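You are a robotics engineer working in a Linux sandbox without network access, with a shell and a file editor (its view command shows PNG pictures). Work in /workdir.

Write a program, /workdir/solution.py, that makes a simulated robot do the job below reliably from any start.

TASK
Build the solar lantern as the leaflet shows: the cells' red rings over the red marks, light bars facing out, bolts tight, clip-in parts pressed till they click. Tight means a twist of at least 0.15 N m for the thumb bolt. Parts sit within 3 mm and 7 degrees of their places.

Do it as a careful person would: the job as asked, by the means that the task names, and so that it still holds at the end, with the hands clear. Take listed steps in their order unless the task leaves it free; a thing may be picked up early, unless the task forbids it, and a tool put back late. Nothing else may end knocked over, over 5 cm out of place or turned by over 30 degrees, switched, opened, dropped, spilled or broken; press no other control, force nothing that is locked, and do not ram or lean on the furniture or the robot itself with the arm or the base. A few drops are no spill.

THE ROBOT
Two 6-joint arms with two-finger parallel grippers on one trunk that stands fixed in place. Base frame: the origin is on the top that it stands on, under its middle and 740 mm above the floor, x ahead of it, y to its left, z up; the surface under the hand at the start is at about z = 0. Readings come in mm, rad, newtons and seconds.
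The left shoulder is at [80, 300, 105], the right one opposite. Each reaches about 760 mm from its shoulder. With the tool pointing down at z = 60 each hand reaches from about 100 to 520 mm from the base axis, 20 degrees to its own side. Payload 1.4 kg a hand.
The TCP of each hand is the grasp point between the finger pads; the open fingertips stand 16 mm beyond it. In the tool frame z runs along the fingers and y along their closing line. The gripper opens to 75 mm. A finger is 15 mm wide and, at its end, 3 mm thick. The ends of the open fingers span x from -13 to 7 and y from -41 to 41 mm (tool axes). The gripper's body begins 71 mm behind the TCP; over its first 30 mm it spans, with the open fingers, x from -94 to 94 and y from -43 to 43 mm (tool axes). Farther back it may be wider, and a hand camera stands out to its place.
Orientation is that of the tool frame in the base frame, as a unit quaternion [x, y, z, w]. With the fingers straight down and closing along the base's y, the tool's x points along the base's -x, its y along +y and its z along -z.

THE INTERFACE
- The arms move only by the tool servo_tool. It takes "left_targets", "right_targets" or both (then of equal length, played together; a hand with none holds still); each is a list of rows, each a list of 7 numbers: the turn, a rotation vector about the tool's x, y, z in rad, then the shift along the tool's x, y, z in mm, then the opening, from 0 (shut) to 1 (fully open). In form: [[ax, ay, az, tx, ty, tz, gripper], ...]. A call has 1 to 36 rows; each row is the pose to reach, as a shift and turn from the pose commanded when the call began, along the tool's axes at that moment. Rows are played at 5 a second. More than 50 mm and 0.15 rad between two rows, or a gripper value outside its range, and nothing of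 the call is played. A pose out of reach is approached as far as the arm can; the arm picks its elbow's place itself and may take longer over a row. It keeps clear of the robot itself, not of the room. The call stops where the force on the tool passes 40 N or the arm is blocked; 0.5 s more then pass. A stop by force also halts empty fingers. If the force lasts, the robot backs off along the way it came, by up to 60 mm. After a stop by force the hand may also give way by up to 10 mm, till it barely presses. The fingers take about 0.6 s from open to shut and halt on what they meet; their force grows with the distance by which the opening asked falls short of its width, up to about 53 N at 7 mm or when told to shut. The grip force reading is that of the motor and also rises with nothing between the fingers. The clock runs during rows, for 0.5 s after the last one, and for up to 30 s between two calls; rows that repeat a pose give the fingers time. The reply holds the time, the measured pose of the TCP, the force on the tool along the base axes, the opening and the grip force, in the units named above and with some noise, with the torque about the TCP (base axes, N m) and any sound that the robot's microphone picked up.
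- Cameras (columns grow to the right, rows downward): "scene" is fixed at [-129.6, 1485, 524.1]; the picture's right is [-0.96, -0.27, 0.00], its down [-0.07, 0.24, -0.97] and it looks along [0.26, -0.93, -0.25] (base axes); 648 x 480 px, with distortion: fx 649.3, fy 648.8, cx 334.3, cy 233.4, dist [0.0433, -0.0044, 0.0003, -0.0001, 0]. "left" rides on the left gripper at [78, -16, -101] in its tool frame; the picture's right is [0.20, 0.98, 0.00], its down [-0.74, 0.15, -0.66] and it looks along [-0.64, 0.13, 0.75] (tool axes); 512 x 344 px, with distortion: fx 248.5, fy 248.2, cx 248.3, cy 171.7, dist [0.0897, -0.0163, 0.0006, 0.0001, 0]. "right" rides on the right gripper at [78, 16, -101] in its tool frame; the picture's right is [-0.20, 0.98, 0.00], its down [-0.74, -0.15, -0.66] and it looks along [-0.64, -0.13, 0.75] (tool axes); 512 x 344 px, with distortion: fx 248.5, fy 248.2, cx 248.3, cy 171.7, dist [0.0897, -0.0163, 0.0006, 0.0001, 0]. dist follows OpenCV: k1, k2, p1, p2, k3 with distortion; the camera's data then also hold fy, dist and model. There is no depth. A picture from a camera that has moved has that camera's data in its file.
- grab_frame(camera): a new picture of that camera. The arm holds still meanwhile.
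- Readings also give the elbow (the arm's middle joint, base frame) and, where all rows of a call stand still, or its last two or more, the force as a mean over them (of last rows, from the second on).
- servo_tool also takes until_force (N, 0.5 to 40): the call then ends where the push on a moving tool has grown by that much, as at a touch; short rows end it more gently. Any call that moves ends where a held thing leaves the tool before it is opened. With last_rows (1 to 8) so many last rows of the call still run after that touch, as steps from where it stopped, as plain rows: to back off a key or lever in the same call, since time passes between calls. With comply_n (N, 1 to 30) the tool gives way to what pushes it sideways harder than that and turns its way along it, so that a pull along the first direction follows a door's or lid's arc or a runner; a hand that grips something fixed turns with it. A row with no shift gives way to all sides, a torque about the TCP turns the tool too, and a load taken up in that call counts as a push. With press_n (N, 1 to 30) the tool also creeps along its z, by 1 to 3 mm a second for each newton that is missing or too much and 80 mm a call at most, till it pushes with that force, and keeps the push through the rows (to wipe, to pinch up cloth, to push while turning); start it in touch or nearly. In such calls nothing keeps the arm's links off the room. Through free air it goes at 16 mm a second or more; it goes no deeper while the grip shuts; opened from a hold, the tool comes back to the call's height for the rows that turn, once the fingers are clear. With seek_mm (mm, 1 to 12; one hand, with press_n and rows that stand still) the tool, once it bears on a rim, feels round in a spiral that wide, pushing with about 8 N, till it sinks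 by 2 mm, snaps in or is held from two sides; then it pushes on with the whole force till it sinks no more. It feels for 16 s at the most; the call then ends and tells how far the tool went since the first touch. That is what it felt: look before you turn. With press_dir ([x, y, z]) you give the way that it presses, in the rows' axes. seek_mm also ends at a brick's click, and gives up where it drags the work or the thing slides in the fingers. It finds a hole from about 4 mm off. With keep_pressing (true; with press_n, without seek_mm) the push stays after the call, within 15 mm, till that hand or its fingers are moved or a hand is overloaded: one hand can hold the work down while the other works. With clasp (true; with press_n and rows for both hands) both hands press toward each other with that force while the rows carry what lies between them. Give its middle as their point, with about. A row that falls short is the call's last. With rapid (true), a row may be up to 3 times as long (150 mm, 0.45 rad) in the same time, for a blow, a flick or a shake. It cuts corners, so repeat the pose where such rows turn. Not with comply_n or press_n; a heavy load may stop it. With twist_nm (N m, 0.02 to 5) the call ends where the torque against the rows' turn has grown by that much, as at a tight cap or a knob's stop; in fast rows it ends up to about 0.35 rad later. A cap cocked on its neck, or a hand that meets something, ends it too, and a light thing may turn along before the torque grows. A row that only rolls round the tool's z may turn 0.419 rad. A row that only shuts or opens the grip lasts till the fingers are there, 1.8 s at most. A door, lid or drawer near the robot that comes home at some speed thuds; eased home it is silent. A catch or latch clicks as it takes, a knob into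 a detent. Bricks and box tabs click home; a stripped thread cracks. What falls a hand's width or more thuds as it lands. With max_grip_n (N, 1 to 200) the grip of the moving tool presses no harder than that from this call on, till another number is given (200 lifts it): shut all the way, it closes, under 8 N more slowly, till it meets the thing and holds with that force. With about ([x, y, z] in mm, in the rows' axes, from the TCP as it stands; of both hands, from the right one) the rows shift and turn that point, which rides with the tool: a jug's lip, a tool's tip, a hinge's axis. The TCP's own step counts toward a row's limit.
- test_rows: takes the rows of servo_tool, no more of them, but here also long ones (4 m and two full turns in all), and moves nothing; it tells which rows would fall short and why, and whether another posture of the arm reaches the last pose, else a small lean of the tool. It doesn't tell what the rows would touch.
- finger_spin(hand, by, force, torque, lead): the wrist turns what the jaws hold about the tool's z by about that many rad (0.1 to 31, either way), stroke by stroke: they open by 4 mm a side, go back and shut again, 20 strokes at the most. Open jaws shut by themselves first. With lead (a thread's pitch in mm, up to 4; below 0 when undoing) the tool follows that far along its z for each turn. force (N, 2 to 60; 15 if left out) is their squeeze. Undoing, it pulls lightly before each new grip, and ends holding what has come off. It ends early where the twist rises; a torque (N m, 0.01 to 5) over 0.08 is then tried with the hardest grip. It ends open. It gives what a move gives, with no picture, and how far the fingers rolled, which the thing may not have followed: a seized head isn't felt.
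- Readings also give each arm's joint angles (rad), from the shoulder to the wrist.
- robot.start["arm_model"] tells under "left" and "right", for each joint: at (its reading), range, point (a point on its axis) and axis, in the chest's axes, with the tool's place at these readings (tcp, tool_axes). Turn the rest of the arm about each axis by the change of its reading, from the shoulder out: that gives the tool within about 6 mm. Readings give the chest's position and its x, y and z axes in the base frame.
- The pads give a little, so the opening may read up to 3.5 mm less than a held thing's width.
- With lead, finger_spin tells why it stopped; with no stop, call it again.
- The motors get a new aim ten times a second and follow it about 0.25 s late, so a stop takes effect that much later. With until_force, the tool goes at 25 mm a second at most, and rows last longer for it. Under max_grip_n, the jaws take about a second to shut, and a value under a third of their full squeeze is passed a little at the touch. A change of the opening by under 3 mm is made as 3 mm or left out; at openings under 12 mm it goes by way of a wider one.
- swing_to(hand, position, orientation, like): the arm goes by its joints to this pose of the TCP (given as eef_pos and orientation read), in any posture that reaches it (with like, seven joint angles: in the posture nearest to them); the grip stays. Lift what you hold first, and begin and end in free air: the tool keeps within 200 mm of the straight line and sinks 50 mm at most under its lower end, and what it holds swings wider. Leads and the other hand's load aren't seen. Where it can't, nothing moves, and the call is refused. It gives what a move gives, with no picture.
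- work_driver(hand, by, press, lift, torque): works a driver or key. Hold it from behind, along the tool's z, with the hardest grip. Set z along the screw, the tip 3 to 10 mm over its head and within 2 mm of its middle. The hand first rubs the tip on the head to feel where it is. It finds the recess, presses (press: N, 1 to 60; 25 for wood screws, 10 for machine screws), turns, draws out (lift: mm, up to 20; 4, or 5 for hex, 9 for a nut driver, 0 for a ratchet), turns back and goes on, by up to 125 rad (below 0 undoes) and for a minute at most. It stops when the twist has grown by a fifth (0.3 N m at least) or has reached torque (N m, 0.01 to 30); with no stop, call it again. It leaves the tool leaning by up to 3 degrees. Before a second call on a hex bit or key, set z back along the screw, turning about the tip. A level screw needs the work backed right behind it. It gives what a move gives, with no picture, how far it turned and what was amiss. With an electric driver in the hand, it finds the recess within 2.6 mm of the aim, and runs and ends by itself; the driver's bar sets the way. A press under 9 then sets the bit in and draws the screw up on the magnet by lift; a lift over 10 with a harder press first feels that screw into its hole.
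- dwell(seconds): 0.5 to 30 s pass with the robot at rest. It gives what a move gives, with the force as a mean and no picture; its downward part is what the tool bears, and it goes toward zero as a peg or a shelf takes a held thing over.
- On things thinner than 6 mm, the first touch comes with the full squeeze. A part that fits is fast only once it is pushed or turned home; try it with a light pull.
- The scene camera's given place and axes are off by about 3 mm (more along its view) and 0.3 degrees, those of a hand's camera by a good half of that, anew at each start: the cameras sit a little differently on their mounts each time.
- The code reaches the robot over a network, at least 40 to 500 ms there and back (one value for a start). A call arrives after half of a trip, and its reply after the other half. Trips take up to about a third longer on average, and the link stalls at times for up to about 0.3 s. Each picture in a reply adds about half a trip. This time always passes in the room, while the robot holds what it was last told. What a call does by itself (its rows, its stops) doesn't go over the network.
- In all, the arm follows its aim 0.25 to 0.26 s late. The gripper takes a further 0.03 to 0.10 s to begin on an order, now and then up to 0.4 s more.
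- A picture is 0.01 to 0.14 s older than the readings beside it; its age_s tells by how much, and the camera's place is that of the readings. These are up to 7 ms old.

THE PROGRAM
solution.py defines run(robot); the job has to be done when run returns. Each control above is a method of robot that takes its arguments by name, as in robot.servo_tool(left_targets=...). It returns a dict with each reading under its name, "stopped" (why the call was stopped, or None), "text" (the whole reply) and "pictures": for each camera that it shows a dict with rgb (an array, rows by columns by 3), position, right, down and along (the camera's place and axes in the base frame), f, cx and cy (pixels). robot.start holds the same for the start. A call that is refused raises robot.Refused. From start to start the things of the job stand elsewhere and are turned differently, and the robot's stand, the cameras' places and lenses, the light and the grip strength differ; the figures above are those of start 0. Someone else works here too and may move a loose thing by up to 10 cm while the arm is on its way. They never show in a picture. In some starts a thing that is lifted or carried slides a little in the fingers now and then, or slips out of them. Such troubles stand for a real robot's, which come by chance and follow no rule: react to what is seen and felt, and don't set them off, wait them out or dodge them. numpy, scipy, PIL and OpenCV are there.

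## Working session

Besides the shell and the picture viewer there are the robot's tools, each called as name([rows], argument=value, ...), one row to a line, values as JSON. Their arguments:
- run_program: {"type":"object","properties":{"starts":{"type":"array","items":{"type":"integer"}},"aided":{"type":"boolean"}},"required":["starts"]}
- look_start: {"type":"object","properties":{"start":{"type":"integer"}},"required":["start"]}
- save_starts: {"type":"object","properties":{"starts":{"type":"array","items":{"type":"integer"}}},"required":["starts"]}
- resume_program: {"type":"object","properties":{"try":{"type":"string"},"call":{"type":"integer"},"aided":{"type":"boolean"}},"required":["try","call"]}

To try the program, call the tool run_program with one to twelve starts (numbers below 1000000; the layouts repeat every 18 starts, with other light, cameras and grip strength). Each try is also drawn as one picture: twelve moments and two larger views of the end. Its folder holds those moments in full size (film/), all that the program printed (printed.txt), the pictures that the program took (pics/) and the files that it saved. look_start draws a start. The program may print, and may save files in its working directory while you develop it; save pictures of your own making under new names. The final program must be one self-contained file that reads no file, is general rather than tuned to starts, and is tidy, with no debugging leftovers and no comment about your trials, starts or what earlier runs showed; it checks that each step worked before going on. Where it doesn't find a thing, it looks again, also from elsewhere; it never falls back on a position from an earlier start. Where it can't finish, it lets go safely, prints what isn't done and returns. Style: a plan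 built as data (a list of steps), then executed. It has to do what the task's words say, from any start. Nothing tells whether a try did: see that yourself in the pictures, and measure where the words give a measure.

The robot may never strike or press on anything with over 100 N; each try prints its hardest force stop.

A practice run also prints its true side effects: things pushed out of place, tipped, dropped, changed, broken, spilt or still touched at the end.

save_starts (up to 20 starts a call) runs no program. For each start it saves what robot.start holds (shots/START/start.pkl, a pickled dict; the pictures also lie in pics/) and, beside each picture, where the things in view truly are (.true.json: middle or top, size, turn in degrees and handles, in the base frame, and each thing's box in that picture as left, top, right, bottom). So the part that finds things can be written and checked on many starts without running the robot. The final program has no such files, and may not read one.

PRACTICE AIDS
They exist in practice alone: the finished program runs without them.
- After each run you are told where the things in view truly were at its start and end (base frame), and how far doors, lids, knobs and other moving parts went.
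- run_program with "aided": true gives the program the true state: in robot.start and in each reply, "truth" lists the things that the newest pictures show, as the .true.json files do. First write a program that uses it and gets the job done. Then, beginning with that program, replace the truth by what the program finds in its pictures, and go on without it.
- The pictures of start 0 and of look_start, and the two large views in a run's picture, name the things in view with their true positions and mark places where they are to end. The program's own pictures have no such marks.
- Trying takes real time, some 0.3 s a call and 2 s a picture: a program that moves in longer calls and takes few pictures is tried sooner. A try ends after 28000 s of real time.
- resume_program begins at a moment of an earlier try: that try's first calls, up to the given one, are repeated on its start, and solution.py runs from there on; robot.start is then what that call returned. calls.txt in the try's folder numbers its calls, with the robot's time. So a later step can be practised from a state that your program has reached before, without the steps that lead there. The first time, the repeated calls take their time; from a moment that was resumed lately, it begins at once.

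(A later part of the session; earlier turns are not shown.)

```bash
cd /workdir; cat src/30_* src/40_* src/45_*
```

```text
# ---------------------------------------------------------------- pictures and edges

TAP = 0.5
TAPS = np.arange(-4, 4.01, TAP)
BLUR = 0.8
PALETTE = {name: COLOURS[name] for name in ('table', 'black', 'green', 'grey', 'red', 'purple', 'blue', 'yellow', 'navy')}
PALETTE['glass'] = (88, 112, 108)


def tint(rgb):
    """Colours in a space in which shade counts for little."""
    logs = np.log(rgb + 32.0)
    return np.stack([logs[..., 0] - logs[..., 1], logs[..., 2] - logs[..., 1], 0.33 * logs[..., 1]], -1)


class Lens:
    def __init__(self, data):
        self.size = np.array(np.shape(data['rgb'])[1::-1])
        self.focal = np.array([data['f'], data.get('fy', data['f'])])
        self.centre = np.array([data['cx'], data['cy']])
        self.dist = np.array(data.get('dist', np.zeros(5)), float)

    def project(self, points):
        """Pixels of points that are given in the camera's frame."""
        x, y = np.moveaxis(points[..., :2] / np.maximum(points[..., 2:], 1.0), -1, 0)
        k1, k2, p1, p2, _ = self.dist
        square = np.minimum(x * x + y * y, 2.5)
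        gain = 1 + square * (k1 + k2 * square)
        bent = (x * gain + 2 * p1 * x * y + p2 * (square + 2 * x * x),
                y * gain + 2 * p2 * x * y + p1 * (square + 2 * y * y))
        return np.stack(bent, -1) * self.focal + self.centre

    def rays(self, pixels):
        matrix = np.diag(np.r_[self.focal, 1.0])
        matrix[:2, 2] = self.centre
        flat = cv2.undistortPoints(np.asarray(pixels, float).reshape(-1, 1, 2), matrix, self.dist)[:, 0]
        return unit(np.c_[flat, np.ones(len(flat))])

    def shows(self, pixels, margin=0):
        return ((pixels > margin) & (pixels < self.size - 1 - margin)).all(-1)

    def at(self, image, pixels):
        spots = np.clip(np.rint(pixels).astype(int), 0, self.size - 1)
        return image[spots[..., 1], spots[..., 0]]

    def silhouette(self, shape, seen, grown=0):
        """A mask that covers each solid of a shape."""
        mask = np.zeros(self.size[::-1], np.uint8)
        for solid in shape.solids:
            corners = apply(seen, solid.corners())
            points = np.linspace(corners[:, None], corners[None], 5).reshape(-1, 3)
            points = points[points[:, 2] > 0.4 * norm(points)]
            if len(points):
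                cv2.fillConvexPoly(mask, cv2.convexHull(np.rint(self.project(points)).astype(np.int32)), 1)
        return cv2.dilate(mask, np.ones((2 * grown + 1,) * 2)) > 0


class Picture(Lens):
    def __init__(self, data):
        super().__init__(data)
        self.rgb = np.asarray(data['rgb'], np.float32)
        self.slopes = {}
        self.hidden = np.zeros(self.rgb.shape[:2], bool)

    def tints(self):
        return tint(cv2.GaussianBlur(self.rgb, (0, 0), 0.7))

    def paints(self):
        """For each pixel, the number of the nearest colour of the palette."""
        return np.argmin([norm(self.tints - tint(np.array(colour))) for colour in PALETTE.values()], 0)

    def painted(self, name):
        return self.paints == list(PALETTE).index(name)

    def slope(self, blur):
        """Colour gradients along x and y, scaled so that any clear edge has a length near 1."""
        if blur not in self.slopes:
            soft = cv2.GaussianBlur(self.rgb, (0, 0), blur)
            both = np.dstack([cv2.Sobel(soft, -1, 1, 0, scale=1 / 8), cv2.Sobel(soft, -1, 0, 1, scale=1 / 8)])
            power = (both ** 2).sum(2)
            level = np.sqrt(cv2.GaussianBlur(power, (0, 0), 1.5 * blur) + power)
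            self.slopes[blur] = both * (~self.hidden / (0.7 * level + 6.0 / blur))[..., None]
        return self.slopes[blur]


def lookup(image, pixels, way=cv2.INTER_LINEAR):
    return cv2.remap(image, pixels.astype(np.float32), None, way, borderMode=cv2.BORDER_REPLICATE)


class Outline:
    """The edges of one thing of a scene as a camera should see them, with the colours on their two sides."""

    def __init__(self, picture, camera, scene, number, spacing=2.5):
        shape, place = scene[number]
        self.picture, self.camera, self.scene = picture, camera, scene
        seen = inv(camera) @ place
        eye = inv(seen)[:3, 3]
        pitch = spacing * norm(eye - shape.middle) / picture.focal[0]
        marks = [piece.edge_marks(eye, pitch) for piece in shape.pieces]
        self.points = np.vstack([piece.points_at(m) for piece, m in zip(shape.pieces, marks)])
        tangents = np.vstack([m[:, 5:8] @ piece.frame[:3, :3].T for piece, m in zip(shape.pieces, marks)])
        self.edge = np.concatenate([100 * k + m[:, 8] for k, m in enumerate(marks)]).astype(int)
        ahead = apply(seen, self.points)
        self.range = norm(ahead)
        self.pixels = picture.project(ahead)
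        along = picture.project(ahead + 0.1 * tangents @ seen[:3, :3].T) - self.pixels
        self.normals = unit(along)[:, ::-1] * (1, -1)
        stretch = norm(along) * 10 * self.range / picture.focal[0]
        curve = np.concatenate([piece.radius * m[:, 7] for piece, m in zip(shape.pieces, marks)])
        self.slack = self.range / 110 + np.sqrt(0.6 * curve * self.range / picture.focal[0]) / np.maximum(stretch, 0.25)
        self.keep(picture.shows(self.pixels, 4) & (ahead[:, 2] > 20) & (stretch > 0.25))
        depth, colour, owner = self.across(np.array([-0.2, 0.2]))
        self.contrast = colour[:, 1] - colour[:, 0]
        gap = np.where(owner == number, np.abs(depth - self.range[:, None]), np.inf).min(1)
        self.keep((gap < self.slack) & (depth.min(1) > self.range - self.slack) & (norm(self.contrast) > 14))

    def keep(self, rows):
        for name in ('points', 'edge', 'slack', 'range', 'pixels', 'normals', 'contrast', 'kernel', 'zero'):
            if hasattr(self, name):
                setattr(self, name, getattr(self, name)[rows])

    def __len__(self):
        return len(self.points)

    def across(self, offsets):
        pixels = self.pixels[:, None] + offsets[:, None] * self.normals[:, None]
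        rays = self.picture.rays(pixels) @ self.camera[:3, :3].T if len(self) else np.zeros((0, 3))
        depth, colour, owner = trace(self.scene, self.camera[:3, 3], rays)
        size = pixels.shape[:2]
        return depth.reshape(size), colour.reshape(*size, 3), owner.reshape(size)

    def agreement(self, pixels, blur):
        """How well each edge point fits the picture if it lies at pixels (trials x points x 2)."""
        wanted = (self.normals[:, :, None] * unit(self.contrast)[:, None]).reshape(-1, 6).astype(np.float32)
        slopes = self.picture.at(self.picture.slope(blur), pixels)
        return np.einsum('tpk,pk->tp', slopes, wanted) * self.picture.shows(pixels)

    def prepare(self):
        """Draws the expected colour profile across each edge point; its slope is the filter that finds it."""
        colour = self.across(np.arange(-4.125, 4.2, TAP / 2))[1]
        colour = (colour[:, ::2] + colour[:, 1::2]) / 2
        slope = gaussian_filter1d(colour, BLUR / TAP, axis=1, order=1, mode='nearest')
        self.kernel = (slope * np.exp(-0.5 * (TAPS / 1.2) ** 2)[:, None])[:, 4:-4]
        own = self.respond(slope)
        best = own[:, 1:-1].argmax(1) + 1
        self.zero = peak_at(own, best) * TAP - 2
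        self.kernel = self.kernel / np.maximum(own.max(1), 1e-6)[:, None, None]
        self.keep((np.abs(self.zero) < 0.7) & (np.sqrt(np.maximum(own.max(1), 0)) > 4))
        return self

    def respond(self, slope):
        windows = np.lib.stride_tricks.sliding_window_view(slope, self.kernel.shape[1], axis=1)
        return np.einsum('psck,pkc->ps', windows, self.kernel)

    def measure(self, pixels, reach):
        """Offset along the normal of the edge nearest to each pixel, and its strength (1: as expected)."""
        offsets = np.arange(-reach - 3, reach + 3.01, TAP)
        line = pixels[:, None] + offsets[:, None] * self.normals[:, None]
        along = (self.normals[:, ::-1] * (1, -1))[:, None]
        profile = sum(lookup(self.picture.rgb, line + k * along, cv2.INTER_CUBIC) for k in (-0.9, 0, 0.9)) / 3
        response = self.respond(np.gradient(profile, axis=1))
        places = offsets[4:-4]
        inner = response[:, 1:-1]
        crest = (inner >= response[:, :-2]) & (inner >= response[:, 2:]) & (inner > 0)
        merit = crest * np.minimum(inner, 1.0) * np.exp(-0.5 * (places[1:-1] / (0.7 * reach)) ** 2)
        best = merit.argmax(1) + 1
        strength = response[np.arange(len(best)), best] * (merit.max(1) > 0)
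        return places[0] + peak_at(response, best) * TAP - self.zero, strength

    def jacobian(self, seen):
        """Pixels of the points, and their motion along the normals for a twist of the thing in its own frame."""
        ahead = apply(seen, self.points)
        pixels = self.picture.project(ahead)
        moved = self.picture.project(ahead[:, None] + 0.01 * seen[:3, :3].T) - pixels[:, None]
        pull = np.einsum('pak,pk->pa', moved, self.normals) * 100
        return pixels, np.c_[pull, np.cross(self.points, pull)]

    def weights(self, strength):
        """Points of one edge share their bias, so a long edge counts for less than its number of points."""
        _, group, count = np.unique(self.edge, return_inverse=True, return_counts=True)
        noise = 0.12 + 9.0 / np.maximum(norm(self.contrast) * np.minimum(strength, 1.5), 1.0)
        return (strength > 0.2) / (noise ** 2 + 0.02 * count[group])


def peak_at(curves, index):
    rows = np.arange(len(curves))
    before, at, after = (curves[rows, index + k] for k in (-1, 0, 1))
    return index + np.clip(0.5 * (before - after) / np.minimum(before - 2 * at + after, -1e-9), -1, 1)


def rough_fit(outline, seen, doubt, dice):
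    """Draws poses from the doubt about a thing and narrows them down to the one whose edges agree best."""
    root = np.linalg.cholesky(doubt + 1e-10 * np.eye(6))
    rows = np.linspace(0, len(outline) - 1, min(len(outline), 110)).astype(int)
    outline.keep(rows)

    def pixels_for(draws):
        twists = draws @ root.T
        points = outline.points @ Rotation.from_rotvec(twists[:, 3:]).as_matrix().transpose(0, 2, 1)
        return outline.picture.project(apply(seen, points + twists[:, None, :3]))

    sway = np.sqrt(((pixels_for(np.eye(6)) - outline.pixels) ** 2).sum(2).mean(1).sum())
    kept, scatter, count = np.zeros((1, 6)), 1.3, int(np.clip(12 * sway ** 2, 200, 1200))
    while True:
        blur = 4.0 if sway * scatter > 12 else 2.0 if sway * scatter > 3 else 1.0
        draws = np.vstack([kept, kept[np.arange(count) % len(kept)] + scatter * dice.normal(size=(count, 6))])
        merit = outline.agreement(pixels_for(draws), blur).mean(1) - 0.004 * (draws ** 2).sum(1)
        kept, scatter, count = draws[np.argsort(-merit)[:10]], scatter * 0.4, 250
        if sway * scatter < 0.6:
            return root @ kept[0], merit.max()


Fit = namedtuple('Fit', 'place information edges count')


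def fine_fit(picture, camera, scene, number, start, doubt):
    """Moves a thing until its edges lie on the picture's. The doubt is about its place in the scene."""
    shape, expected = scene[number]
    scene, place = list(scene), start
    prior = np.linalg.inv(doubt + 1e-10 * np.eye(6))
    for reach in (3, 2):
        scene[number] = shape, place
        outline = Outline(picture, camera, scene, number)
        if len(outline) < 8 or len(outline.prepare()) < 8:
            return None
        offsets, strength = outline.measure(outline.pixels, reach)
        targets = outline.pixels + offsets[:, None] * outline.normals
        for step in range(5):
            pixels, jacobian = outline.jacobian(inv(camera) @ place)
            misses = ((targets - pixels) * outline.normals).sum(1)
            weights = outline.weights(strength) / (1 + (misses / max(0.55, reach / (step + 1.5))) ** 2) ** 2
            information = (jacobian.T * weights) @ jacobian
            pull = jacobian.T @ (weights * misses) + prior @ twist_of(inv(place) @ expected)
            place = place @ step_of(np.linalg.solve(information + prior, pull))
    pixels, jacobian = outline.jacobian(inv(camera) @ place)
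    misses = ((targets - pixels) * outline.normals).sum(1)
    found = (np.abs(misses) < 0.9) & (strength > 0.25)
    return Fit(place, information, found.mean(), len(outline))


def expected_colours(picture, camera, scene, pixels):
    """The colours that a scene gives the pixels, with a camera's blur, and who owns each pixel."""
    spots = pixels[:, None] + np.array([(0, 0), (1.4, 0), (-0.7, 1.2), (-0.7, -1.2)])
    _, colours, owners = trace(scene, camera[:3, 3], picture.rays(spots) @ camera[:3, :3].T)
    return colours.reshape(-1, 4, 3).mean(1), owners[::4]


def pixels_around(picture, shape, seen, most=500):
    rows, columns = np.nonzero(picture.silhouette(shape, seen, 3))
    return np.c_[columns, rows][::max(1, len(rows) // most)]


def likeness(picture, camera, scene, number, shades=(1,)):
    """The share of the pixels on and round a thing that have the colours expected of them, in the best of some shades."""
    shape, place = scene[number]
    pixels = pixels_around(picture, shape, inv(camera) @ place)
    if len(pixels) < 10:
        return 0.0
    colours, owners = expected_colours(picture, camera, scene, pixels)
    good = np.exp(-(norm(tint(np.multiply.outer(shades, colours)) - picture.at(picture.tints, pixels)) / 0.28) ** 2)
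    inside, beside = (good[:, owners == owner].mean(1).max() if owner in owners else 1.0 * (owner < 0) for owner in (number, -1))
    return inside * (0.5 + 0.5 * beside)
# ---------------------------------------------------------------- the arms' build

JOINT_LOW = np.array([-2.583, -1.536, 0.035, -1.536, 0.035, -2.059])
JOINT_HIGH = np.array([3.019, 2.059, 3.054, 1.536, 3.107, 2.059])
JOINT_KEEP = np.array([0.1, 0.1, 0.42, 0.03, 0.25, 0.04])
UPPER_ARM, FOREARM, WRIST = 264.0, np.array([245.0, 0.0, 60.0]), 74.0
TIP = 16.5
FINGER = np.array([  # z, far x, near x, inner y, outer y
    (TIP, -5, 6, 0, 2.6), (0, -19, 7, 0, 6.5), (-35, -52, 9.5, 0.4, 15.5), (-55, -92, 11, 0.9, 23), (-71, -92, 12, 1, 23)])


def spin(axis, angles):
    """Turns about the axis 0, 1 or 2, as an array of poses."""
    out = np.zeros(np.shape(angles) + (4, 4))
    a, b = (axis + 1) % 3, (axis + 2) % 3
    out[..., axis, axis] = out[..., 3, 3] = 1
    out[..., a, a] = out[..., b, b] = np.cos(angles)
    out[..., b, a] = np.sin(angles)
    out[..., a, b] = -out[..., b, a]
    return out


def link_poses(sign, joints):
    """The six links and the tool in the frame of the arm's stand. The sign is -1 for the left arm."""
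    q = np.moveaxis(joints, -1, 0)
    steps = (shift(0, 0, 105) @ spin(2, sign * q[0]), shift(20) @ spin(1, q[1]),
             shift(0, 0, UPPER_ARM) @ spin(1, q[2] - np.pi / 2), shift(*FOREARM) @ spin(1, q[3]),
             shift(WRIST) @ spin(2, sign * (np.pi / 2 - q[4])), spin(0, sign * q[5]), shift(166.3, 0, -44) @ rot_y(90))
    return list(itertools.accumulate(steps, np.matmul))


def joint_screws(sign, joints):
    """The twist of the tool, in its own axes, for a turn of each joint."""
    *links, tool = link_poses(sign, joints)
    axes = (sign * EZ, EY, EY, EY, -sign * EZ, sign * EX)
    return np.array([adjoint(inv(tool) @ link)[:, 3:] @ axis for link, axis in zip(links, axes)]).T


def solve_joints(sign, tools):
    """The joints for tool poses in the frame of the arm's stand; NaN where there are none."""
    wrist = tools[..., :3, :] @ (-44, 0, -166.3, 1) - (0, 0, 105)
    swivel = np.arctan2(wrist[..., 1], wrist[..., 0])
    rest = spin(2, -swivel) @ tools
    side = np.arcsin(np.clip(rest[..., 1, 2], -1, 1))
    pitch = (np.arctan2(-rest[..., 2, 2], rest[..., 0, 2]) + 2) % (2 * np.pi) - 2
    rest = spin(2, -side) @ spin(1, -pitch) @ rest
    out = norm(wrist[..., :2]) - 20 - WRIST * np.cos(pitch)
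    up = wrist[..., 2] + WRIST * np.sin(pitch)
    fore = norm(FOREARM)
    cosine = (out ** 2 + up ** 2 - UPPER_ARM ** 2 - fore ** 2) / (2 * UPPER_ARM * fore)
    bend = np.arccos(np.where(np.abs(cosine) < 0.995, cosine, np.nan))
    shoulder = np.arctan2(out, up) - np.arctan2(fore * np.sin(bend), UPPER_ARM + fore * cosine)
    elbow = bend + np.arctan2(FOREARM[2], FOREARM[0])
    return np.stack([sign * swivel, shoulder, elbow, pitch - shoulder - elbow + np.pi / 2, np.pi / 2 - sign * side,
                     sign * np.arctan2(rest[..., 2, 1], rest[..., 1, 1])], -1)


def joint_room(joints):
    """How far the joints are from the ends of their useful range, in rad."""
    return np.nan_to_num((np.minimum(joints - JOINT_LOW, JOINT_HIGH - joints) - JOINT_KEEP).min(-1), nan=-9.0)


def finger_shape():
    """The finger on the tool's +y side when shut, a little larger than it is, and the rail it runs on."""
    grown = FINGER + (0, -0.7, 0.7, -0.4, 0.7)
    grown[0, 0] += 0.7
    return [[(x, y, cut[0]) for cut in pair for x in cut[1:3] for y in cut[3:]] for pair in zip(grown, grown[1:])]


def finger_balls():
    """Balls (x, y, z, radius) that fill the finger on the tool's +y side when shut."""
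    balls, z = [], TIP - 1.3
    while z > -71:
        far, near, inner, outer = (np.interp(-z, -FINGER[:, 0], FINGER[:, k]) for k in range(1, 5))
        radius = (outer - inner) / 2
        pitch = max(3.0, 1.2 * radius)
        xs = np.linspace(far + radius, near - 0.8 * radius, int((near - far) / pitch) + 1)
        balls += [(x, inner + radius, z, radius) for x in xs]
        z -= pitch
    for z in (-12, -24, -35, -45, -55, -66):
        far, near, inner, outer = (np.interp(-z, -FINGER[:, 0], FINGER[:, k]) for k in range(1, 5))
        balls += [(far, inner + 1, z, 1), (far, outer, z, 1), (near, outer, z, 1)]
    return np.array(balls)


def hand_balls(sign, opening):
    """Balls that fill the fingers, the gripper's body and the camera, in the tool's frame; for one opening or many."""
    body = [(x, y, -86, 20) for x in (-74, -53, -31, -10) for y in (-28, 0, 28)]
    body += [(x, y, z, 1) for x in (-94, 10) for y in (-43, 0, 43) for z in (-71, -101)]
    body += [(-44, 0, z, 38) for z in (-115, -140, -165)]
    body += [(x, sign * (x + 44) / 8, -116, 12) for x in (0, 18, 36, 54)] + [(84, 16 * sign, -108, 21)]
    finger = padded(FINGER_BALLS) + np.asarray(opening)[..., None, None] * (0, 0.5, 0, 0)
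    body = np.broadcast_to(padded(np.array(body, float)), finger.shape[:-2] + (len(body), 4))
    return np.concatenate([finger, finger * (1, -1, 1, 1), body], -2)


def padded(balls):
    """The farther from the fingers' ends, the less surely the hand's place is known."""
    return balls + np.clip(0.035 * (norm(balls[:, :3] - TIP * EZ) - 35), 0, 4)[:, None] * (0, 0, 0, 1)


FINGER_BALLS = finger_balls()
FINGERS = [Shape(*[Hull('finger', np.array(points) * (1, side, 1)) for points in finger_shape()]) for side in (-1, 1)]
RAIL = Shape(Prism('finger', 106, 130, -101, -66, x=-39))
LINK_BALLS = [  # link, then x, y, z and radius in its frame
    *[(0, 0, 0, z, 52) for z in (-70, -35, 0)], *[(1, 0, 0, z, 45) for z in range(45, 280, 44)],
    *[(2, x, 0, 60, 40) for x in range(40, 250, 41)], (3, 40, 0, 0, 40), (3, 74, 0, 0, 40), (3, 74, 0, 40, 36)]
# ---------------------------------------------------------------- what the robot believes

def spread_of(*values):
    """A twist's covariance from its standard deviations: x, y, z in mm, then three turns in degrees."""
    return np.diag((np.array(values) * (1, 1, 1, DEG, DEG, DEG)) ** 2)


class Belief:
    """One Kalman filter over the errors of the arms, of the cameras' mounts and of the things' places."""

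    def __init__(self):
        self.frames = []
        self.covariance = np.zeros((0, 0))

    def enrol(self, frame, covariance):
        start = len(self.covariance)
        self.frames.append(frame)
        self.covariance = block_diag(self.covariance, covariance)
        return slice(start, len(self.covariance))

    def save(self):
        return self.covariance.copy(), [dict(vars(frame)) for frame in self.frames]

    def restore(self, saved):
        self.covariance = saved[0].copy()
        for frame, state in zip(self.frames, saved[1]):
            vars(frame).update(state)

    def relation(self, frame, reference):
        """The pose of a frame as seen from another, and how its error depends on the state."""
        seen = inv(reference.pose()) @ frame.pose()
        return seen, frame.jacobian() - adjoint(inv(seen)) @ reference.jacobian()

    def doubt(self, frame, reference):
        jacobian = self.relation(frame, reference)[1]
        return jacobian @ self.covariance @ jacobian.T

    def learn(self, frame, reference, seen, information):
        """Takes in a measurement of where a frame is, as seen from another."""
        expected, jacobian = self.relation(frame, reference)
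        shared = self.covariance @ jacobian.T
        gain = shared @ np.linalg.solve(np.eye(6) + information @ jacobian @ shared, information)
        change = gain @ twist_of(inv(expected) @ seen)
        self.covariance -= gain @ shared.T
        self.covariance = (self.covariance + self.covariance.T) / 2
        for each in self.frames:
            each.nudge(change[each.slots])


class Frame:
    """A pose on top of its parent's; its error is a twist in its own axes."""

    def __init__(self, belief, parent, local, covariance):
        self.belief, self.parent, self.local = belief, parent, local
        self.slots = belief.enrol(self, covariance)

    def pose(self):
        return self.parent.pose() @ self.local if self.parent else self.local

    def own_jacobian(self):
        return np.eye(6)

    def jacobian(self):
        out = np.zeros((6, len(self.belief.covariance)))
        if self.parent:
            out += adjoint(inv(self.local)) @ self.parent.jacobian()
        out[:, self.slots] += self.own_jacobian()
        return out

    def nudge(self, change):
        self.local = self.local @ step_of(change)

    def loosen(self, covariance):
        self.belief.covariance[self.slots, self.slots] += covariance

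    def fade(self, share):
        """Keeps only this share of the link between the frame's error and all else."""
        self.belief.covariance[self.slots] *= share
        self.belief.covariance[:, self.slots] *= share

    def put(self, parent, local, covariance):
        self.parent, self.local = parent, local
        self.fade(0)
        self.loosen(covariance)

    def hang_on(self, parent):
        """From now on the frame moves with another parent; it stays where it is."""
        local, rows = self.belief.relation(self, parent)
        self.parent, self.local = parent, local
        covariance = self.belief.covariance
        covariance[self.slots] = rows @ covariance
        covariance[:, self.slots] = covariance @ rows.T


class Linkage(Frame):
    """The tool on an arm's stand. Each joint is off its reading by an offset and a sag under the hand's weight."""

    def __init__(self, belief, stand, sign):
        spread = np.array([1.5, 1.5, 1.5, 3.5, 2, 2, 0.01, 0.5, 0.5, 1.5, 1.5, 1.5]) * DEG
        super().__init__(belief, stand, np.eye(4), np.diag(spread ** 2))
        self.sign, self.errors = sign, np.zeros(12)
        self.joints = self.settled = np.zeros(6)

    def levers(self, joints):
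        """The weight's lever about each joint, per 400 mm."""
        *links, tool = link_poses(self.sign, joints)
        middle = tool[..., :3, :] @ (-40, 0, -120, 1)
        axes = ((2, self.sign), (1, 1), (1, 1), (1, 1), (2, -self.sign), (0, self.sign))
        return np.stack([way * np.cross(middle - link[..., :3, 3], link[..., :3, axis])[..., 2]
                         for link, (axis, way) in zip(links, axes)], -1) / 400

    def bend(self, joints):
        return self.errors[:6] + self.errors[6:] * self.levers(joints)

    def set(self, joints):
        self.joints = joints
        self.local = link_poses(self.sign, joints + self.bend(joints))[-1]

    def own_jacobian(self):
        screws = joint_screws(self.sign, self.joints + self.bend(self.joints))
        return np.c_[screws, screws * self.levers(self.joints)]

    def nudge(self, change):
        self.errors = self.errors + change
        self.set(self.joints)
```

```bash
cd /workdir; cat src/50_* src/55_*
```

```text
# ---------------------------------------------------------------- driving an arm

FULL_OPENING = 75.0
DOWN = rot_y(180)
REAL_JOINTS = [0, 1, 3, 4, 5, 6]
STIFFNESS = np.array([80, 80, 80, 10, 10, 10]) * 1000.0  # N mm per rad
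FRICTION_LAG = np.array([0.25, 0.55, 0.42, 0.35, 0.4, 0.3]) * DEG
WANDER = spread_of(0.7, 0.7, 0.7, 0.17, 0.17, 0.17)


class Setback(Exception):
    """Something went wrong that another try may put right."""


def camera_pose(data):
    left, _, right = np.linalg.svd(np.column_stack([data['right'], data['down'], data['along']]))
    return pose(left @ right, data['position'])


class Arm:
    """One arm. Its joints are springs with friction, so the aim is led past the place that is wanted."""

    def __init__(self, robot, belief, side):
        self.robot, self.side, self.sign = robot, side, -1 if side == 'left' else 1
        model = robot.start['arm_model'][side]
        self.base = shift(*model['point'][0][:2])
        self.joints = self.aim = np.array(model['at'])[REAL_JOINTS]
        sway = shift(*robot.start['chest position']) @ shift(z=-105)
        self.mount = inv(sway @ self.read_pose(self.joints)) @ camera_pose(robot.start['pictures'][side])
        self.lens = Lens(robot.start['pictures'][side])
        self.stand = Frame(belief, None, self.base, spread_of(10, 10, 4, 0.4, 0.4, 0.01))
        self.linkage = Linkage(belief, self.stand, self.sign)
        self.hand = Frame(belief, self.linkage, np.eye(4), WANDER)
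        self.camera = Frame(belief, self.hand, self.mount, spread_of(1.2, 1.2, 1.2, 0.2, 0.2, 0.2))
        self.linkage.set(self.joints)
        self.lag = np.array([FRICTION_LAG, -FRICTION_LAG])
        self.opening = self.width = self.held_width = FULL_OPENING
        self.adrift = True
        self.held = self.other = None
        self.force = np.zeros(3)
        self.sounds = []

    def read_pose(self, joints):
        """The tool's pose as the robot itself reckons it."""
        return self.base @ link_poses(self.sign, joints)[-1]

    def links_at(self, joints):
        return [self.stand.local @ link for link in link_poses(self.sign, joints + self.linkage.bend(joints))]

    def pose_at(self, joints):
        return self.links_at(joints)[-1] @ self.hand.local

    def link_balls(self, joints):
        links = self.links_at(joints)
        return np.concatenate([carried(links[link], [ball]) for link, *ball in LINK_BALLS], -2)

    def balls(self, joints, opening):
        return np.concatenate([self.link_balls(joints), carried(self.pose_at(joints), hand_balls(self.sign, opening))], -2)

    def joints_for(self, tools):
        true = solve_joints(self.sign, inv(self.stand.local) @ tools @ inv(self.hand.local))
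        return true - self.linkage.bend(true - self.linkage.errors[:6])

    def settle(self, joints=None):
        """Tells the belief where the arm is; the farther it went, the less is known of its local error."""
        joints = self.joints if joints is None else joints
        if joints is self.linkage.settled is self.linkage.joints:
            return
        share = np.exp(-0.5 * (norm(joints - self.linkage.settled) / 0.5) ** 2)
        self.hand.local = step_of(share * twist_of(self.hand.local))
        self.hand.fade(share)
        self.hand.loosen((1 - share ** 2) * WANDER)
        self.linkage.settled = joints
        self.linkage.set(joints)

    def take_reading(self, reply):
        joints = np.array(reply[self.side + '_joint angles'])[REAL_JOINTS]
        told = pose(Rotation.from_quat(reply[self.side + '_orientation']).as_matrix(), reply[self.side + '_eef_pos'])
        weight = 1 / np.array([0.06, 0.06, 0.06, 0.0006, 0.0006, 0.0006])
        screws = joint_screws(self.sign, joints) * weight[:, None]
        miss = twist_of(inv(self.read_pose(joints)) @ told) * weight
        self.joints = joints + np.linalg.solve(screws.T @ screws + np.eye(6) / 0.0003 ** 2, screws.T @ miss)
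        self.linkage.set(self.joints)
        self.width = reply[self.side + '_gripper_width']
        self.force = np.array(reply.get(self.side + '_mean force') or reply[self.side + '_contact_force'])

    def order(self, control, **arguments):
        """Makes a call that moves this arm."""
        reply = getattr(self.robot, control)(**arguments)
        for arm in (self, self.other):
            if arm.side + '_joint angles' in reply:
                arm.take_reading(reply)
        self.sounds += [line for line in reply['text'].splitlines() if 'sound' in line or 'heard' in line]
        if reply['stopped'] or re.search('out of reach|short of|fell short', reply['text']):
            self.aim, self.adrift = self.joints, True
        if self.held and (self.width < self.held_width - 4 or 'left the tool' in reply['text']):
            part, self.held = self.held, None
            part.lose()
            raise Setback(f'the {part.kind} slipped out of the fingers')
        return reply

    def play(self, aims, opening=None, **options):
        """Commands the joints through these aims, five a second. Tells whether all were played."""
        self.opening = self.opening if opening is None else float(np.clip(opening, 0, FULL_OPENING))
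        rows, last = [], self.aim
        for aim in aims:
            step = twist_of(inv(self.read_pose(last)) @ self.read_pose(aim))
            count = 1 + int(max(norm(step[:3]) / 46, norm(step[3:]) / 0.14))
            rows += list(np.linspace(last, aim, count + 1)[1:])
            last = aim
        for first in range(0, len(rows), 36):
            part = np.array(rows[first:first + 36])
            steps = [twist_of(step) for step in inv(self.read_pose(self.aim)) @ self.read_pose(part)]
            targets = [[*step[3:].tolist(), *step[:3].tolist(), self.opening / FULL_OPENING] for step in steps]
            self.aim = aim = part[-1]
            self.order('servo_tool', **{self.side + '_targets': targets}, **options)
            if self.aim is not aim:
                return False
        return True

    def anchor(self):
        """Makes the commanded pose known again, in free air."""
        tool = self.read_pose(self.joints)
        joints = self.joints
        try:
            self.order('swing_to', hand=self.side, position=tool[:3, 3].tolist(), like=np.insert(joints, 2, 0).tolist(),
                       orientation=Rotation.from_matrix(tool[:3, :3]).as_quat().tolist())
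        except self.robot.Refused:
            return
        self.aim, self.adrift = joints, False

    def led(self, path):
        """The aims that make the joints follow a path in spite of their friction."""
        aims, place, aim = [], self.joints, self.aim
        for joints in path:
            moving = np.abs(joints - place) > 0.02 * DEG
            aim = np.where(moving, joints + np.where(joints > place, *self.lag), aim)
            place = np.where(moving, joints, place)
            aims.append(aim)
        return aims

    def follow(self, path, opening=None, free=True, **options):
        """Goes through these joint readings. In free air it learns how far the joints lag."""
        travel = path[-1] - ([self.joints] + list(path))[max(0, len(path) - 4)]
        aims = self.led(path)
        done = self.play(aims + aims[-1:], opening, **options)
        if done and free:
            rows = np.array([travel > 0.5 * DEG, travel < -0.5 * DEG])
            self.lag = self.lag + 0.5 * rows * np.clip(self.aim - self.joints - self.lag, -0.5 * DEG, 0.5 * DEG)
        return done

    def joint_line(self, corners, pace=34.0):
        """Rows along straight lines in joint space, about pace mm apart and shorter at the end."""
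        path = []
        for start, end in zip(corners, corners[1:]):
            tools = self.read_pose(np.linspace(start, end, 9))
            steps = np.array([twist_of(inv(a) @ b) for a, b in zip(tools, tools[1:])])
            length = 8 * max(norm(steps[:, :3]).max(), 300 * norm(steps[:, 3:]).max())
            path += list(np.linspace(start, end, 2 + int(length / pace))[1:])
        return eased(corners[0], path)

    def straight_line(self, start, end, pace):
        """Rows along a straight line between two tool poses."""
        step = twist_of(inv(start) @ end)
        count = 1 + int(max(norm(step[:3]), 300 * norm(step[3:])) / pace)
        return list(self.joints_for(np.array([blend(start, end, (k + 1) / count) for k in range(count)])))

    def slide_to(self, tool, pace=15.0, **more):
        path = [joints for joints in self.straight_line(self.hand.pose(), tool, pace) if joint_room(joints) > -0.025]
        return bool(path) and self.follow(eased(self.joints, path), **more)

    def home_on(self, tool, within=0.7, tries=3):
        """Creeps up to a pose in free air."""
        for _ in range(tries):
            miss = self.joints_for(tool) - self.joints
            if not norm(self.hand.pose()[:3, 3] - tool[:3, 3]) > within or not np.isfinite(miss).all():
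                break
            against = miss * (self.aim - self.joints) < 0
            across = np.where(miss > 0, *self.lag) * 0.8 - (self.aim - self.joints)
            step = miss + across * against * (np.abs(miss) > 0.06 * DEG)
            self.play([self.aim + 0.6 * step, self.aim + step])

    def give(self, joints, force, point):
        """How far the joints' springs must be wound up to push with a force at a point in the tool's frame."""
        push = force @ self.pose_at(joints)[:3, :3]
        return joint_screws(self.sign, joints).T @ np.r_[push, np.cross(point, push)] / STIFFNESS

    def grip(self, opening, force=200):
        self.play([self.aim] * 4, opening, max_grip_n=force)


def eased(start, path):
    before = ([start] + path)[-2]
    return path[:-1] + [before + share * (path[-1] - before) for share in (0.7, 1.0)]
# ---------------------------------------------------------------- seeing

BENCH_AREA = np.array([(40, -520), (660, 760)])
RESTING = (0.1, 0.15, 0.15)  # doubt about the height and the two tilts of a thing that lies on the bench


def level_doubt(place, across, height, tilt, heading):
    """A covariance in a thing's own axes from deviations along and about the bench's axes."""
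    back = adjoint(pose(place[:3, :3].T))
    return back @ spread_of(across, across, height, tilt, tilt, heading) @ back.T


class Thing(Frame):
    def __init__(self, belief, kind):
        super().__init__(belief, None, np.eye(4), np.zeros((6, 6)))
        self.kind, self.shape, self.looks = kind, SHAPES[kind], LOOKS[kind]
        self.known = self.built = False
        self.last_seen = None
        self.homes = []

    def middle(self):
        return apply(self.pose(), self.shape.middle)

    def lay(self, place, across, heading):
        self.put(None, place, level_doubt(place, across, 0.1, 0.12, heading))
        self.known = True

    def lose(self):
        self.put(None, self.pose(), np.zeros((6, 6)))
        self.known = self.built = False
        self.last_seen = self.middle()


def hand_shapes(tool, width):
    return [(FINGERS[0], tool @ shift(y=-width / 2)), (FINGERS[1], tool @ shift(y=width / 2)), (RAIL, tool)]


class View:
    """A hand camera's picture, with the state of the arms."""

    def __init__(self, arm, data):
        self.arm, self.picture, self.width = arm, Picture(data), arm.width
        self.other_arm = arm.other.balls(arm.other.joints, arm.other.width)
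        self.other_hand = hand_shapes(arm.other.hand.pose(), arm.other.width)
        self.joints = solve_joints(arm.sign, inv(arm.base) @ camera_pose(data) @ inv(arm.mount))
        if not norm(self.joints - arm.joints) < 0.05:
            self.joints = arm.joints
        for shape, place in hand_shapes(np.eye(4), self.width):
            self.picture.hidden |= self.picture.silhouette(shape, inv(arm.camera.local) @ place, 2)

    def camera(self):
        self.arm.settle(self.joints)
        return self.arm.camera.pose()

    def scene(self, thing, things):
        """What the camera has before it, with the given thing first."""
        others = [(other.shape, other.pose()) for other in things if other.known and other is not thing]
        return [(thing.shape, thing.pose())] + others + hand_shapes(self.arm.hand.pose(), self.width) + self.other_hand

    def share_in_sight(self, shape, place):
        ahead = apply(inv(self.camera()) @ place, shape.skin)
        pixels = self.picture.project(ahead)
        clear = self.picture.shows(pixels, 4) & ~self.picture.at(self.picture.hidden, pixels)
        return (clear & (ahead[:, 2] > 0.5 * norm(ahead))).mean()


class Eyes:
    def __init__(self, belief, things):
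        self.belief, self.things = belief, things
        self.dice = np.random.default_rng(1)

    def fit(self, view, thing, doubt=None):
        """Fits a thing near its believed place. Gives the fit and a score from 0 to 1; None if it is out of sight."""
        camera = view.camera()
        scene = view.scene(thing, self.things)
        doubt = self.belief.doubt(thing, view.arm.camera) if doubt is None else doubt
        outline = Outline(view.picture, camera, scene, 0, 3.0)
        if len(outline) < 10:
            return None, None
        twist, _ = rough_fit(outline, inv(camera) @ thing.pose(), doubt + self.slack(thing, camera, 1.5), self.dice)
        loose = 9 * doubt + self.slack(thing, camera, 8)
        fit = fine_fit(view.picture, camera, scene, 0, thing.pose() @ step_of(twist), loose)
        if fit is None:
            return None, None
        scene[0] = thing.shape, fit.place
        shades = (1,) if thing.parent is None else (1, 0.7, 0.45)
        return fit, np.sqrt(fit.edges * likeness(view.picture, camera, scene, 0, shades))

    @staticmethod
    def slack(thing, camera, scale=1.0):
        """The least doubt that one picture leaves about a thing."""
        toward = apply(inv(thing.pose()), camera[:3, 3]) - thing.shape.middle
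        span, along = norm(toward), unit(toward)
        floor = spread_of(*[0.0006 * span] * 3, *[0.1 + 0.03 * span / thing.shape.reach] * 3)
        floor[:3, :3] += np.outer(along, along) * (span * (0.002 + 0.0003 * span / thing.shape.reach)) ** 2
        centre = adjoint(shift(*thing.shape.middle))
        return scale ** 2 * centre @ floor @ centre.T

    def accept(self, view, thing, fit, shaken=None):
        """Believes in a fit. If it comes as a surprise, the thing has moved, and its doubt first grows by shaken."""
        camera = view.camera()
        information = fit.information @ np.linalg.inv(np.eye(6) + self.slack(thing, camera) @ fit.information)
        miss = twist_of(inv(thing.pose()) @ fit.place)
        surprise = miss @ np.linalg.solve(np.eye(6) + information @ self.belief.doubt(thing, view.arm.camera), information @ miss)
        thing.surprise = surprise
        if shaken is not None and surprise > 30:
            thing.loosen(shaken)
        self.belief.learn(thing, view.arm.camera, inv(camera) @ fit.place, information)

    def observe(self, view, thing, least=0.5, shaken=None):
        """Takes in what a picture shows of a thing. Gives the score, or None if the thing is out of sight."""
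        if view.share_in_sight(thing.shape, thing.pose()) < 0.15:
            return None
        fit, score = self.fit(view, thing)
        if shaken is not None and fit and score < 0.6:
            other_fit, other_score = self.fit(view, thing, self.belief.doubt(thing, view.arm.camera) + shaken)
            if other_fit and other_score > score + 0.08:
                fit, score = other_fit, other_score
        if fit and score >= least:
            self.accept(view, thing, fit, shaken)
        return score

    def seeds(self, view, thing, height):
        """Patches of a thing's telling colour that no known thing explains: (merit, view, point)."""
        picture, camera, looks = view.picture, view.camera(), thing.looks
        mask = picture.painted(looks.paint) & ~picture.hidden
        for other in self.things:
            if other.known and other is not thing:
                mask &= ~self.covered(view, other)
        mask = cv2.morphologyEx(mask.astype(np.uint8), cv2.MORPH_CLOSE, np.ones((3, 3)))
        _, _, stats, centres = cv2.connectedComponentsWithStats(cv2.morphologyEx(mask, cv2.MORPH_OPEN, np.ones((2, 2))))
        if len(centres) < 2:
            return []
        ahead = picture.rays(centres[1:])
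        rays = ahead @ camera[:3, :3].T
        span = (camera[2, 3] - height) / np.maximum(-rays[:, 2], 0.01)
        points = camera[:3, 3] + rays * span[:, None]
        areas = stats[1:, cv2.CC_STAT_AREA] * (span / picture.focal[0]) ** 2 * ahead[:, 2] ** 3
        misfit = np.abs(np.log(areas / looks.area))
        valid = (misfit < 1.3) & (span < 620) & ((points[:, :2] > BENCH_AREA[0]) & (points[:, :2] < BENCH_AREA[1])).all(1)
        seeds, own, bench = [], picture.painted(looks.paint), picture.painted('table')
        for k in np.flatnonzero(valid):
            left, top, width, depth = stats[k + 1, :4] + (-5, -5, 10, 10)
            around = np.s_[max(top, 0):top + depth, max(left, 0):left + width]
            on_bench = bench[around].sum() / max(1, (~own[around]).sum())
            seeds.append((2 * on_bench - misfit[k] - span[k] / 300, view, points[k]))
        return seeds

    @staticmethod
    def covered(view, thing):
        mask = view.picture.silhouette(thing.shape, inv(view.camera()) @ thing.pose(), 2)
        return mask & ~view.picture.painted('yellow') if thing.kind == 'handle' else mask

    def guess(self, view, thing, rest, point):
        """Tries a thing in every heading with its telling colour at a point. Gives the best (score, fit)."""
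        camera, looks = view.camera(), thing.looks
        upright = rest[2, 2] ** 2 > 0.9
        circle = 360 if not upright else 360 // looks.turns if looks.turns else 1
        trials = []
        for heading in range(0, circle, 30):
            place = rot_z(heading) @ rest
            place[:2, 3] = point[:2] - apply(place, looks.spot)[:2]
            thing.lay(place, 100, 12 if circle > 1 else 0.1)
            doubt = self.belief.doubt(thing, view.arm.camera)
            ray = unit(apply(inv(place), camera[:3, 3]) - looks.spot)
            bearing = (np.eye(3) - np.outer(ray, ray)) @ adjoint(inv(shift(*looks.spot)))[:3]
            noise = np.eye(3) * (2 + 0.15 * thing.shape.reach) ** 2
            doubt -= doubt @ bearing.T @ np.linalg.solve(bearing @ doubt @ bearing.T + noise, bearing @ doubt)
            outline = Outline(view.picture, camera, view.scene(thing, ()), 0, 4.0)
            if len(outline) >= 8:
                twist, merit = rough_fit(outline, inv(camera) @ place, doubt, self.dice)
                trials.append((merit, place, twist, doubt))
        best = 0.0, None, None
        for _, place, twist, doubt in sorted(trials, key=lambda trial: -trial[0])[:3]:
            thing.local = place @ step_of(twist)
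            fit, score = self.fit(view, thing, 0.06 * doubt)
            if fit and score > best[0] and view.share_in_sight(thing.shape, fit.place) > 0.55:
                best = score, fit, place
        thing.known = False
        return best

    def adopt(self, views, view, thing, fit, place):
        """Believes in a fit, and gives the mean score of the thing over the pictures that show it."""
        swing = yaw_of(fit.place @ inv(place))
        guess = rot_z(swing) @ place
        guess[:2, 3] = fit.place[:2, 3]
        thing.lay(guess, 60, 20)
        self.accept(view, thing, fit)
        scores = []
        for other in views:
            span = norm(other.camera()[:3, 3] - thing.middle())
            if other is not view and span < 520 and other.share_in_sight(thing.shape, thing.pose()) > 0.6:
                scores.append(self.observe(other, thing))
        return [score for score in scores if score is not None]

    def find(self, views, thing, rests):
        """Looks for a thing in the pictures, lying on the bench in one of the given ways."""
        thing.known = False
        rests = [shift(z=thing.shape.floor(rest)) @ rest for rest in rests]
        seeds = [(*seed, rest) for rest in rests for view in views
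                 for seed in self.seeds(view, thing, apply(rest, thing.looks.spot)[2])]
        best, before, tried = (0.58, None), self.belief.save(), []
        for _, view, point, rest in sorted(seeds, key=lambda seed: -seed[0]):
            if sum(norm(point - other) < 25 for other, way in tried if way is rest) >= 2:
                continue
            tried.append((point, rest))
            score, fit, place = self.guess(view, thing, rest, point)
            scores = [score] + (self.adopt(views, view, thing, fit, place) if score > 0.58 else [])
            merit = (sum(scores) + 0.3) / (len(scores) + 0.6)
            trace_find(thing, point, scores, merit)
            if merit > best[0]:
                best = merit, self.belief.save()
            self.belief.restore(before)
            if merit > 0.7 or len(tried) >= 14 * len(rests):
                break
        if best[1]:
            self.belief.restore(best[1])
        return thing.known

    def prefer(self, views, thing, options):
        """Picks the (shape, turn) that the pictures show among look-alikes. Gives its number and its lead."""
        errors = np.zeros(len(options))
        for view in self.best_views(views, thing, 3):
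            fit, score = self.fit(view, thing)
            if not fit or score < 0.4:
                continue
            picture, camera, others = view.picture, view.camera(), view.scene(thing, self.things)[1:]
            pixels = pixels_around(picture, thing.shape, inv(camera) @ fit.place, 5000)
            tints = np.array([tint(expected_colours(picture, camera, [(shape, fit.place @ way)] + others, pixels)[0])
                              for shape, way in options])
            telling = norm(tints - tints.mean(0)).max(0) > 0.07
            misses = norm(tints - picture.at(picture.tints, pixels))[:, telling]
            errors += np.minimum(misses, 0.8).sum(1) / (telling.sum() + 10)
        order = np.argsort(errors)
        return order[0], errors[order[1]] - errors[order[0]]

    @staticmethod
    def best_views(views, thing, count):
        shares = [(view.share_in_sight(thing.shape, thing.pose()), view) for view in views]
        shares = [(norm(view.camera()[:3, 3] - thing.middle()) / share, view) for share, view in shares if share > 0.5]
        return [view for span, view in sorted(shares, key=lambda pair: pair[0])[:count] if span < 600]


def trace_find(*_):
    pass
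```

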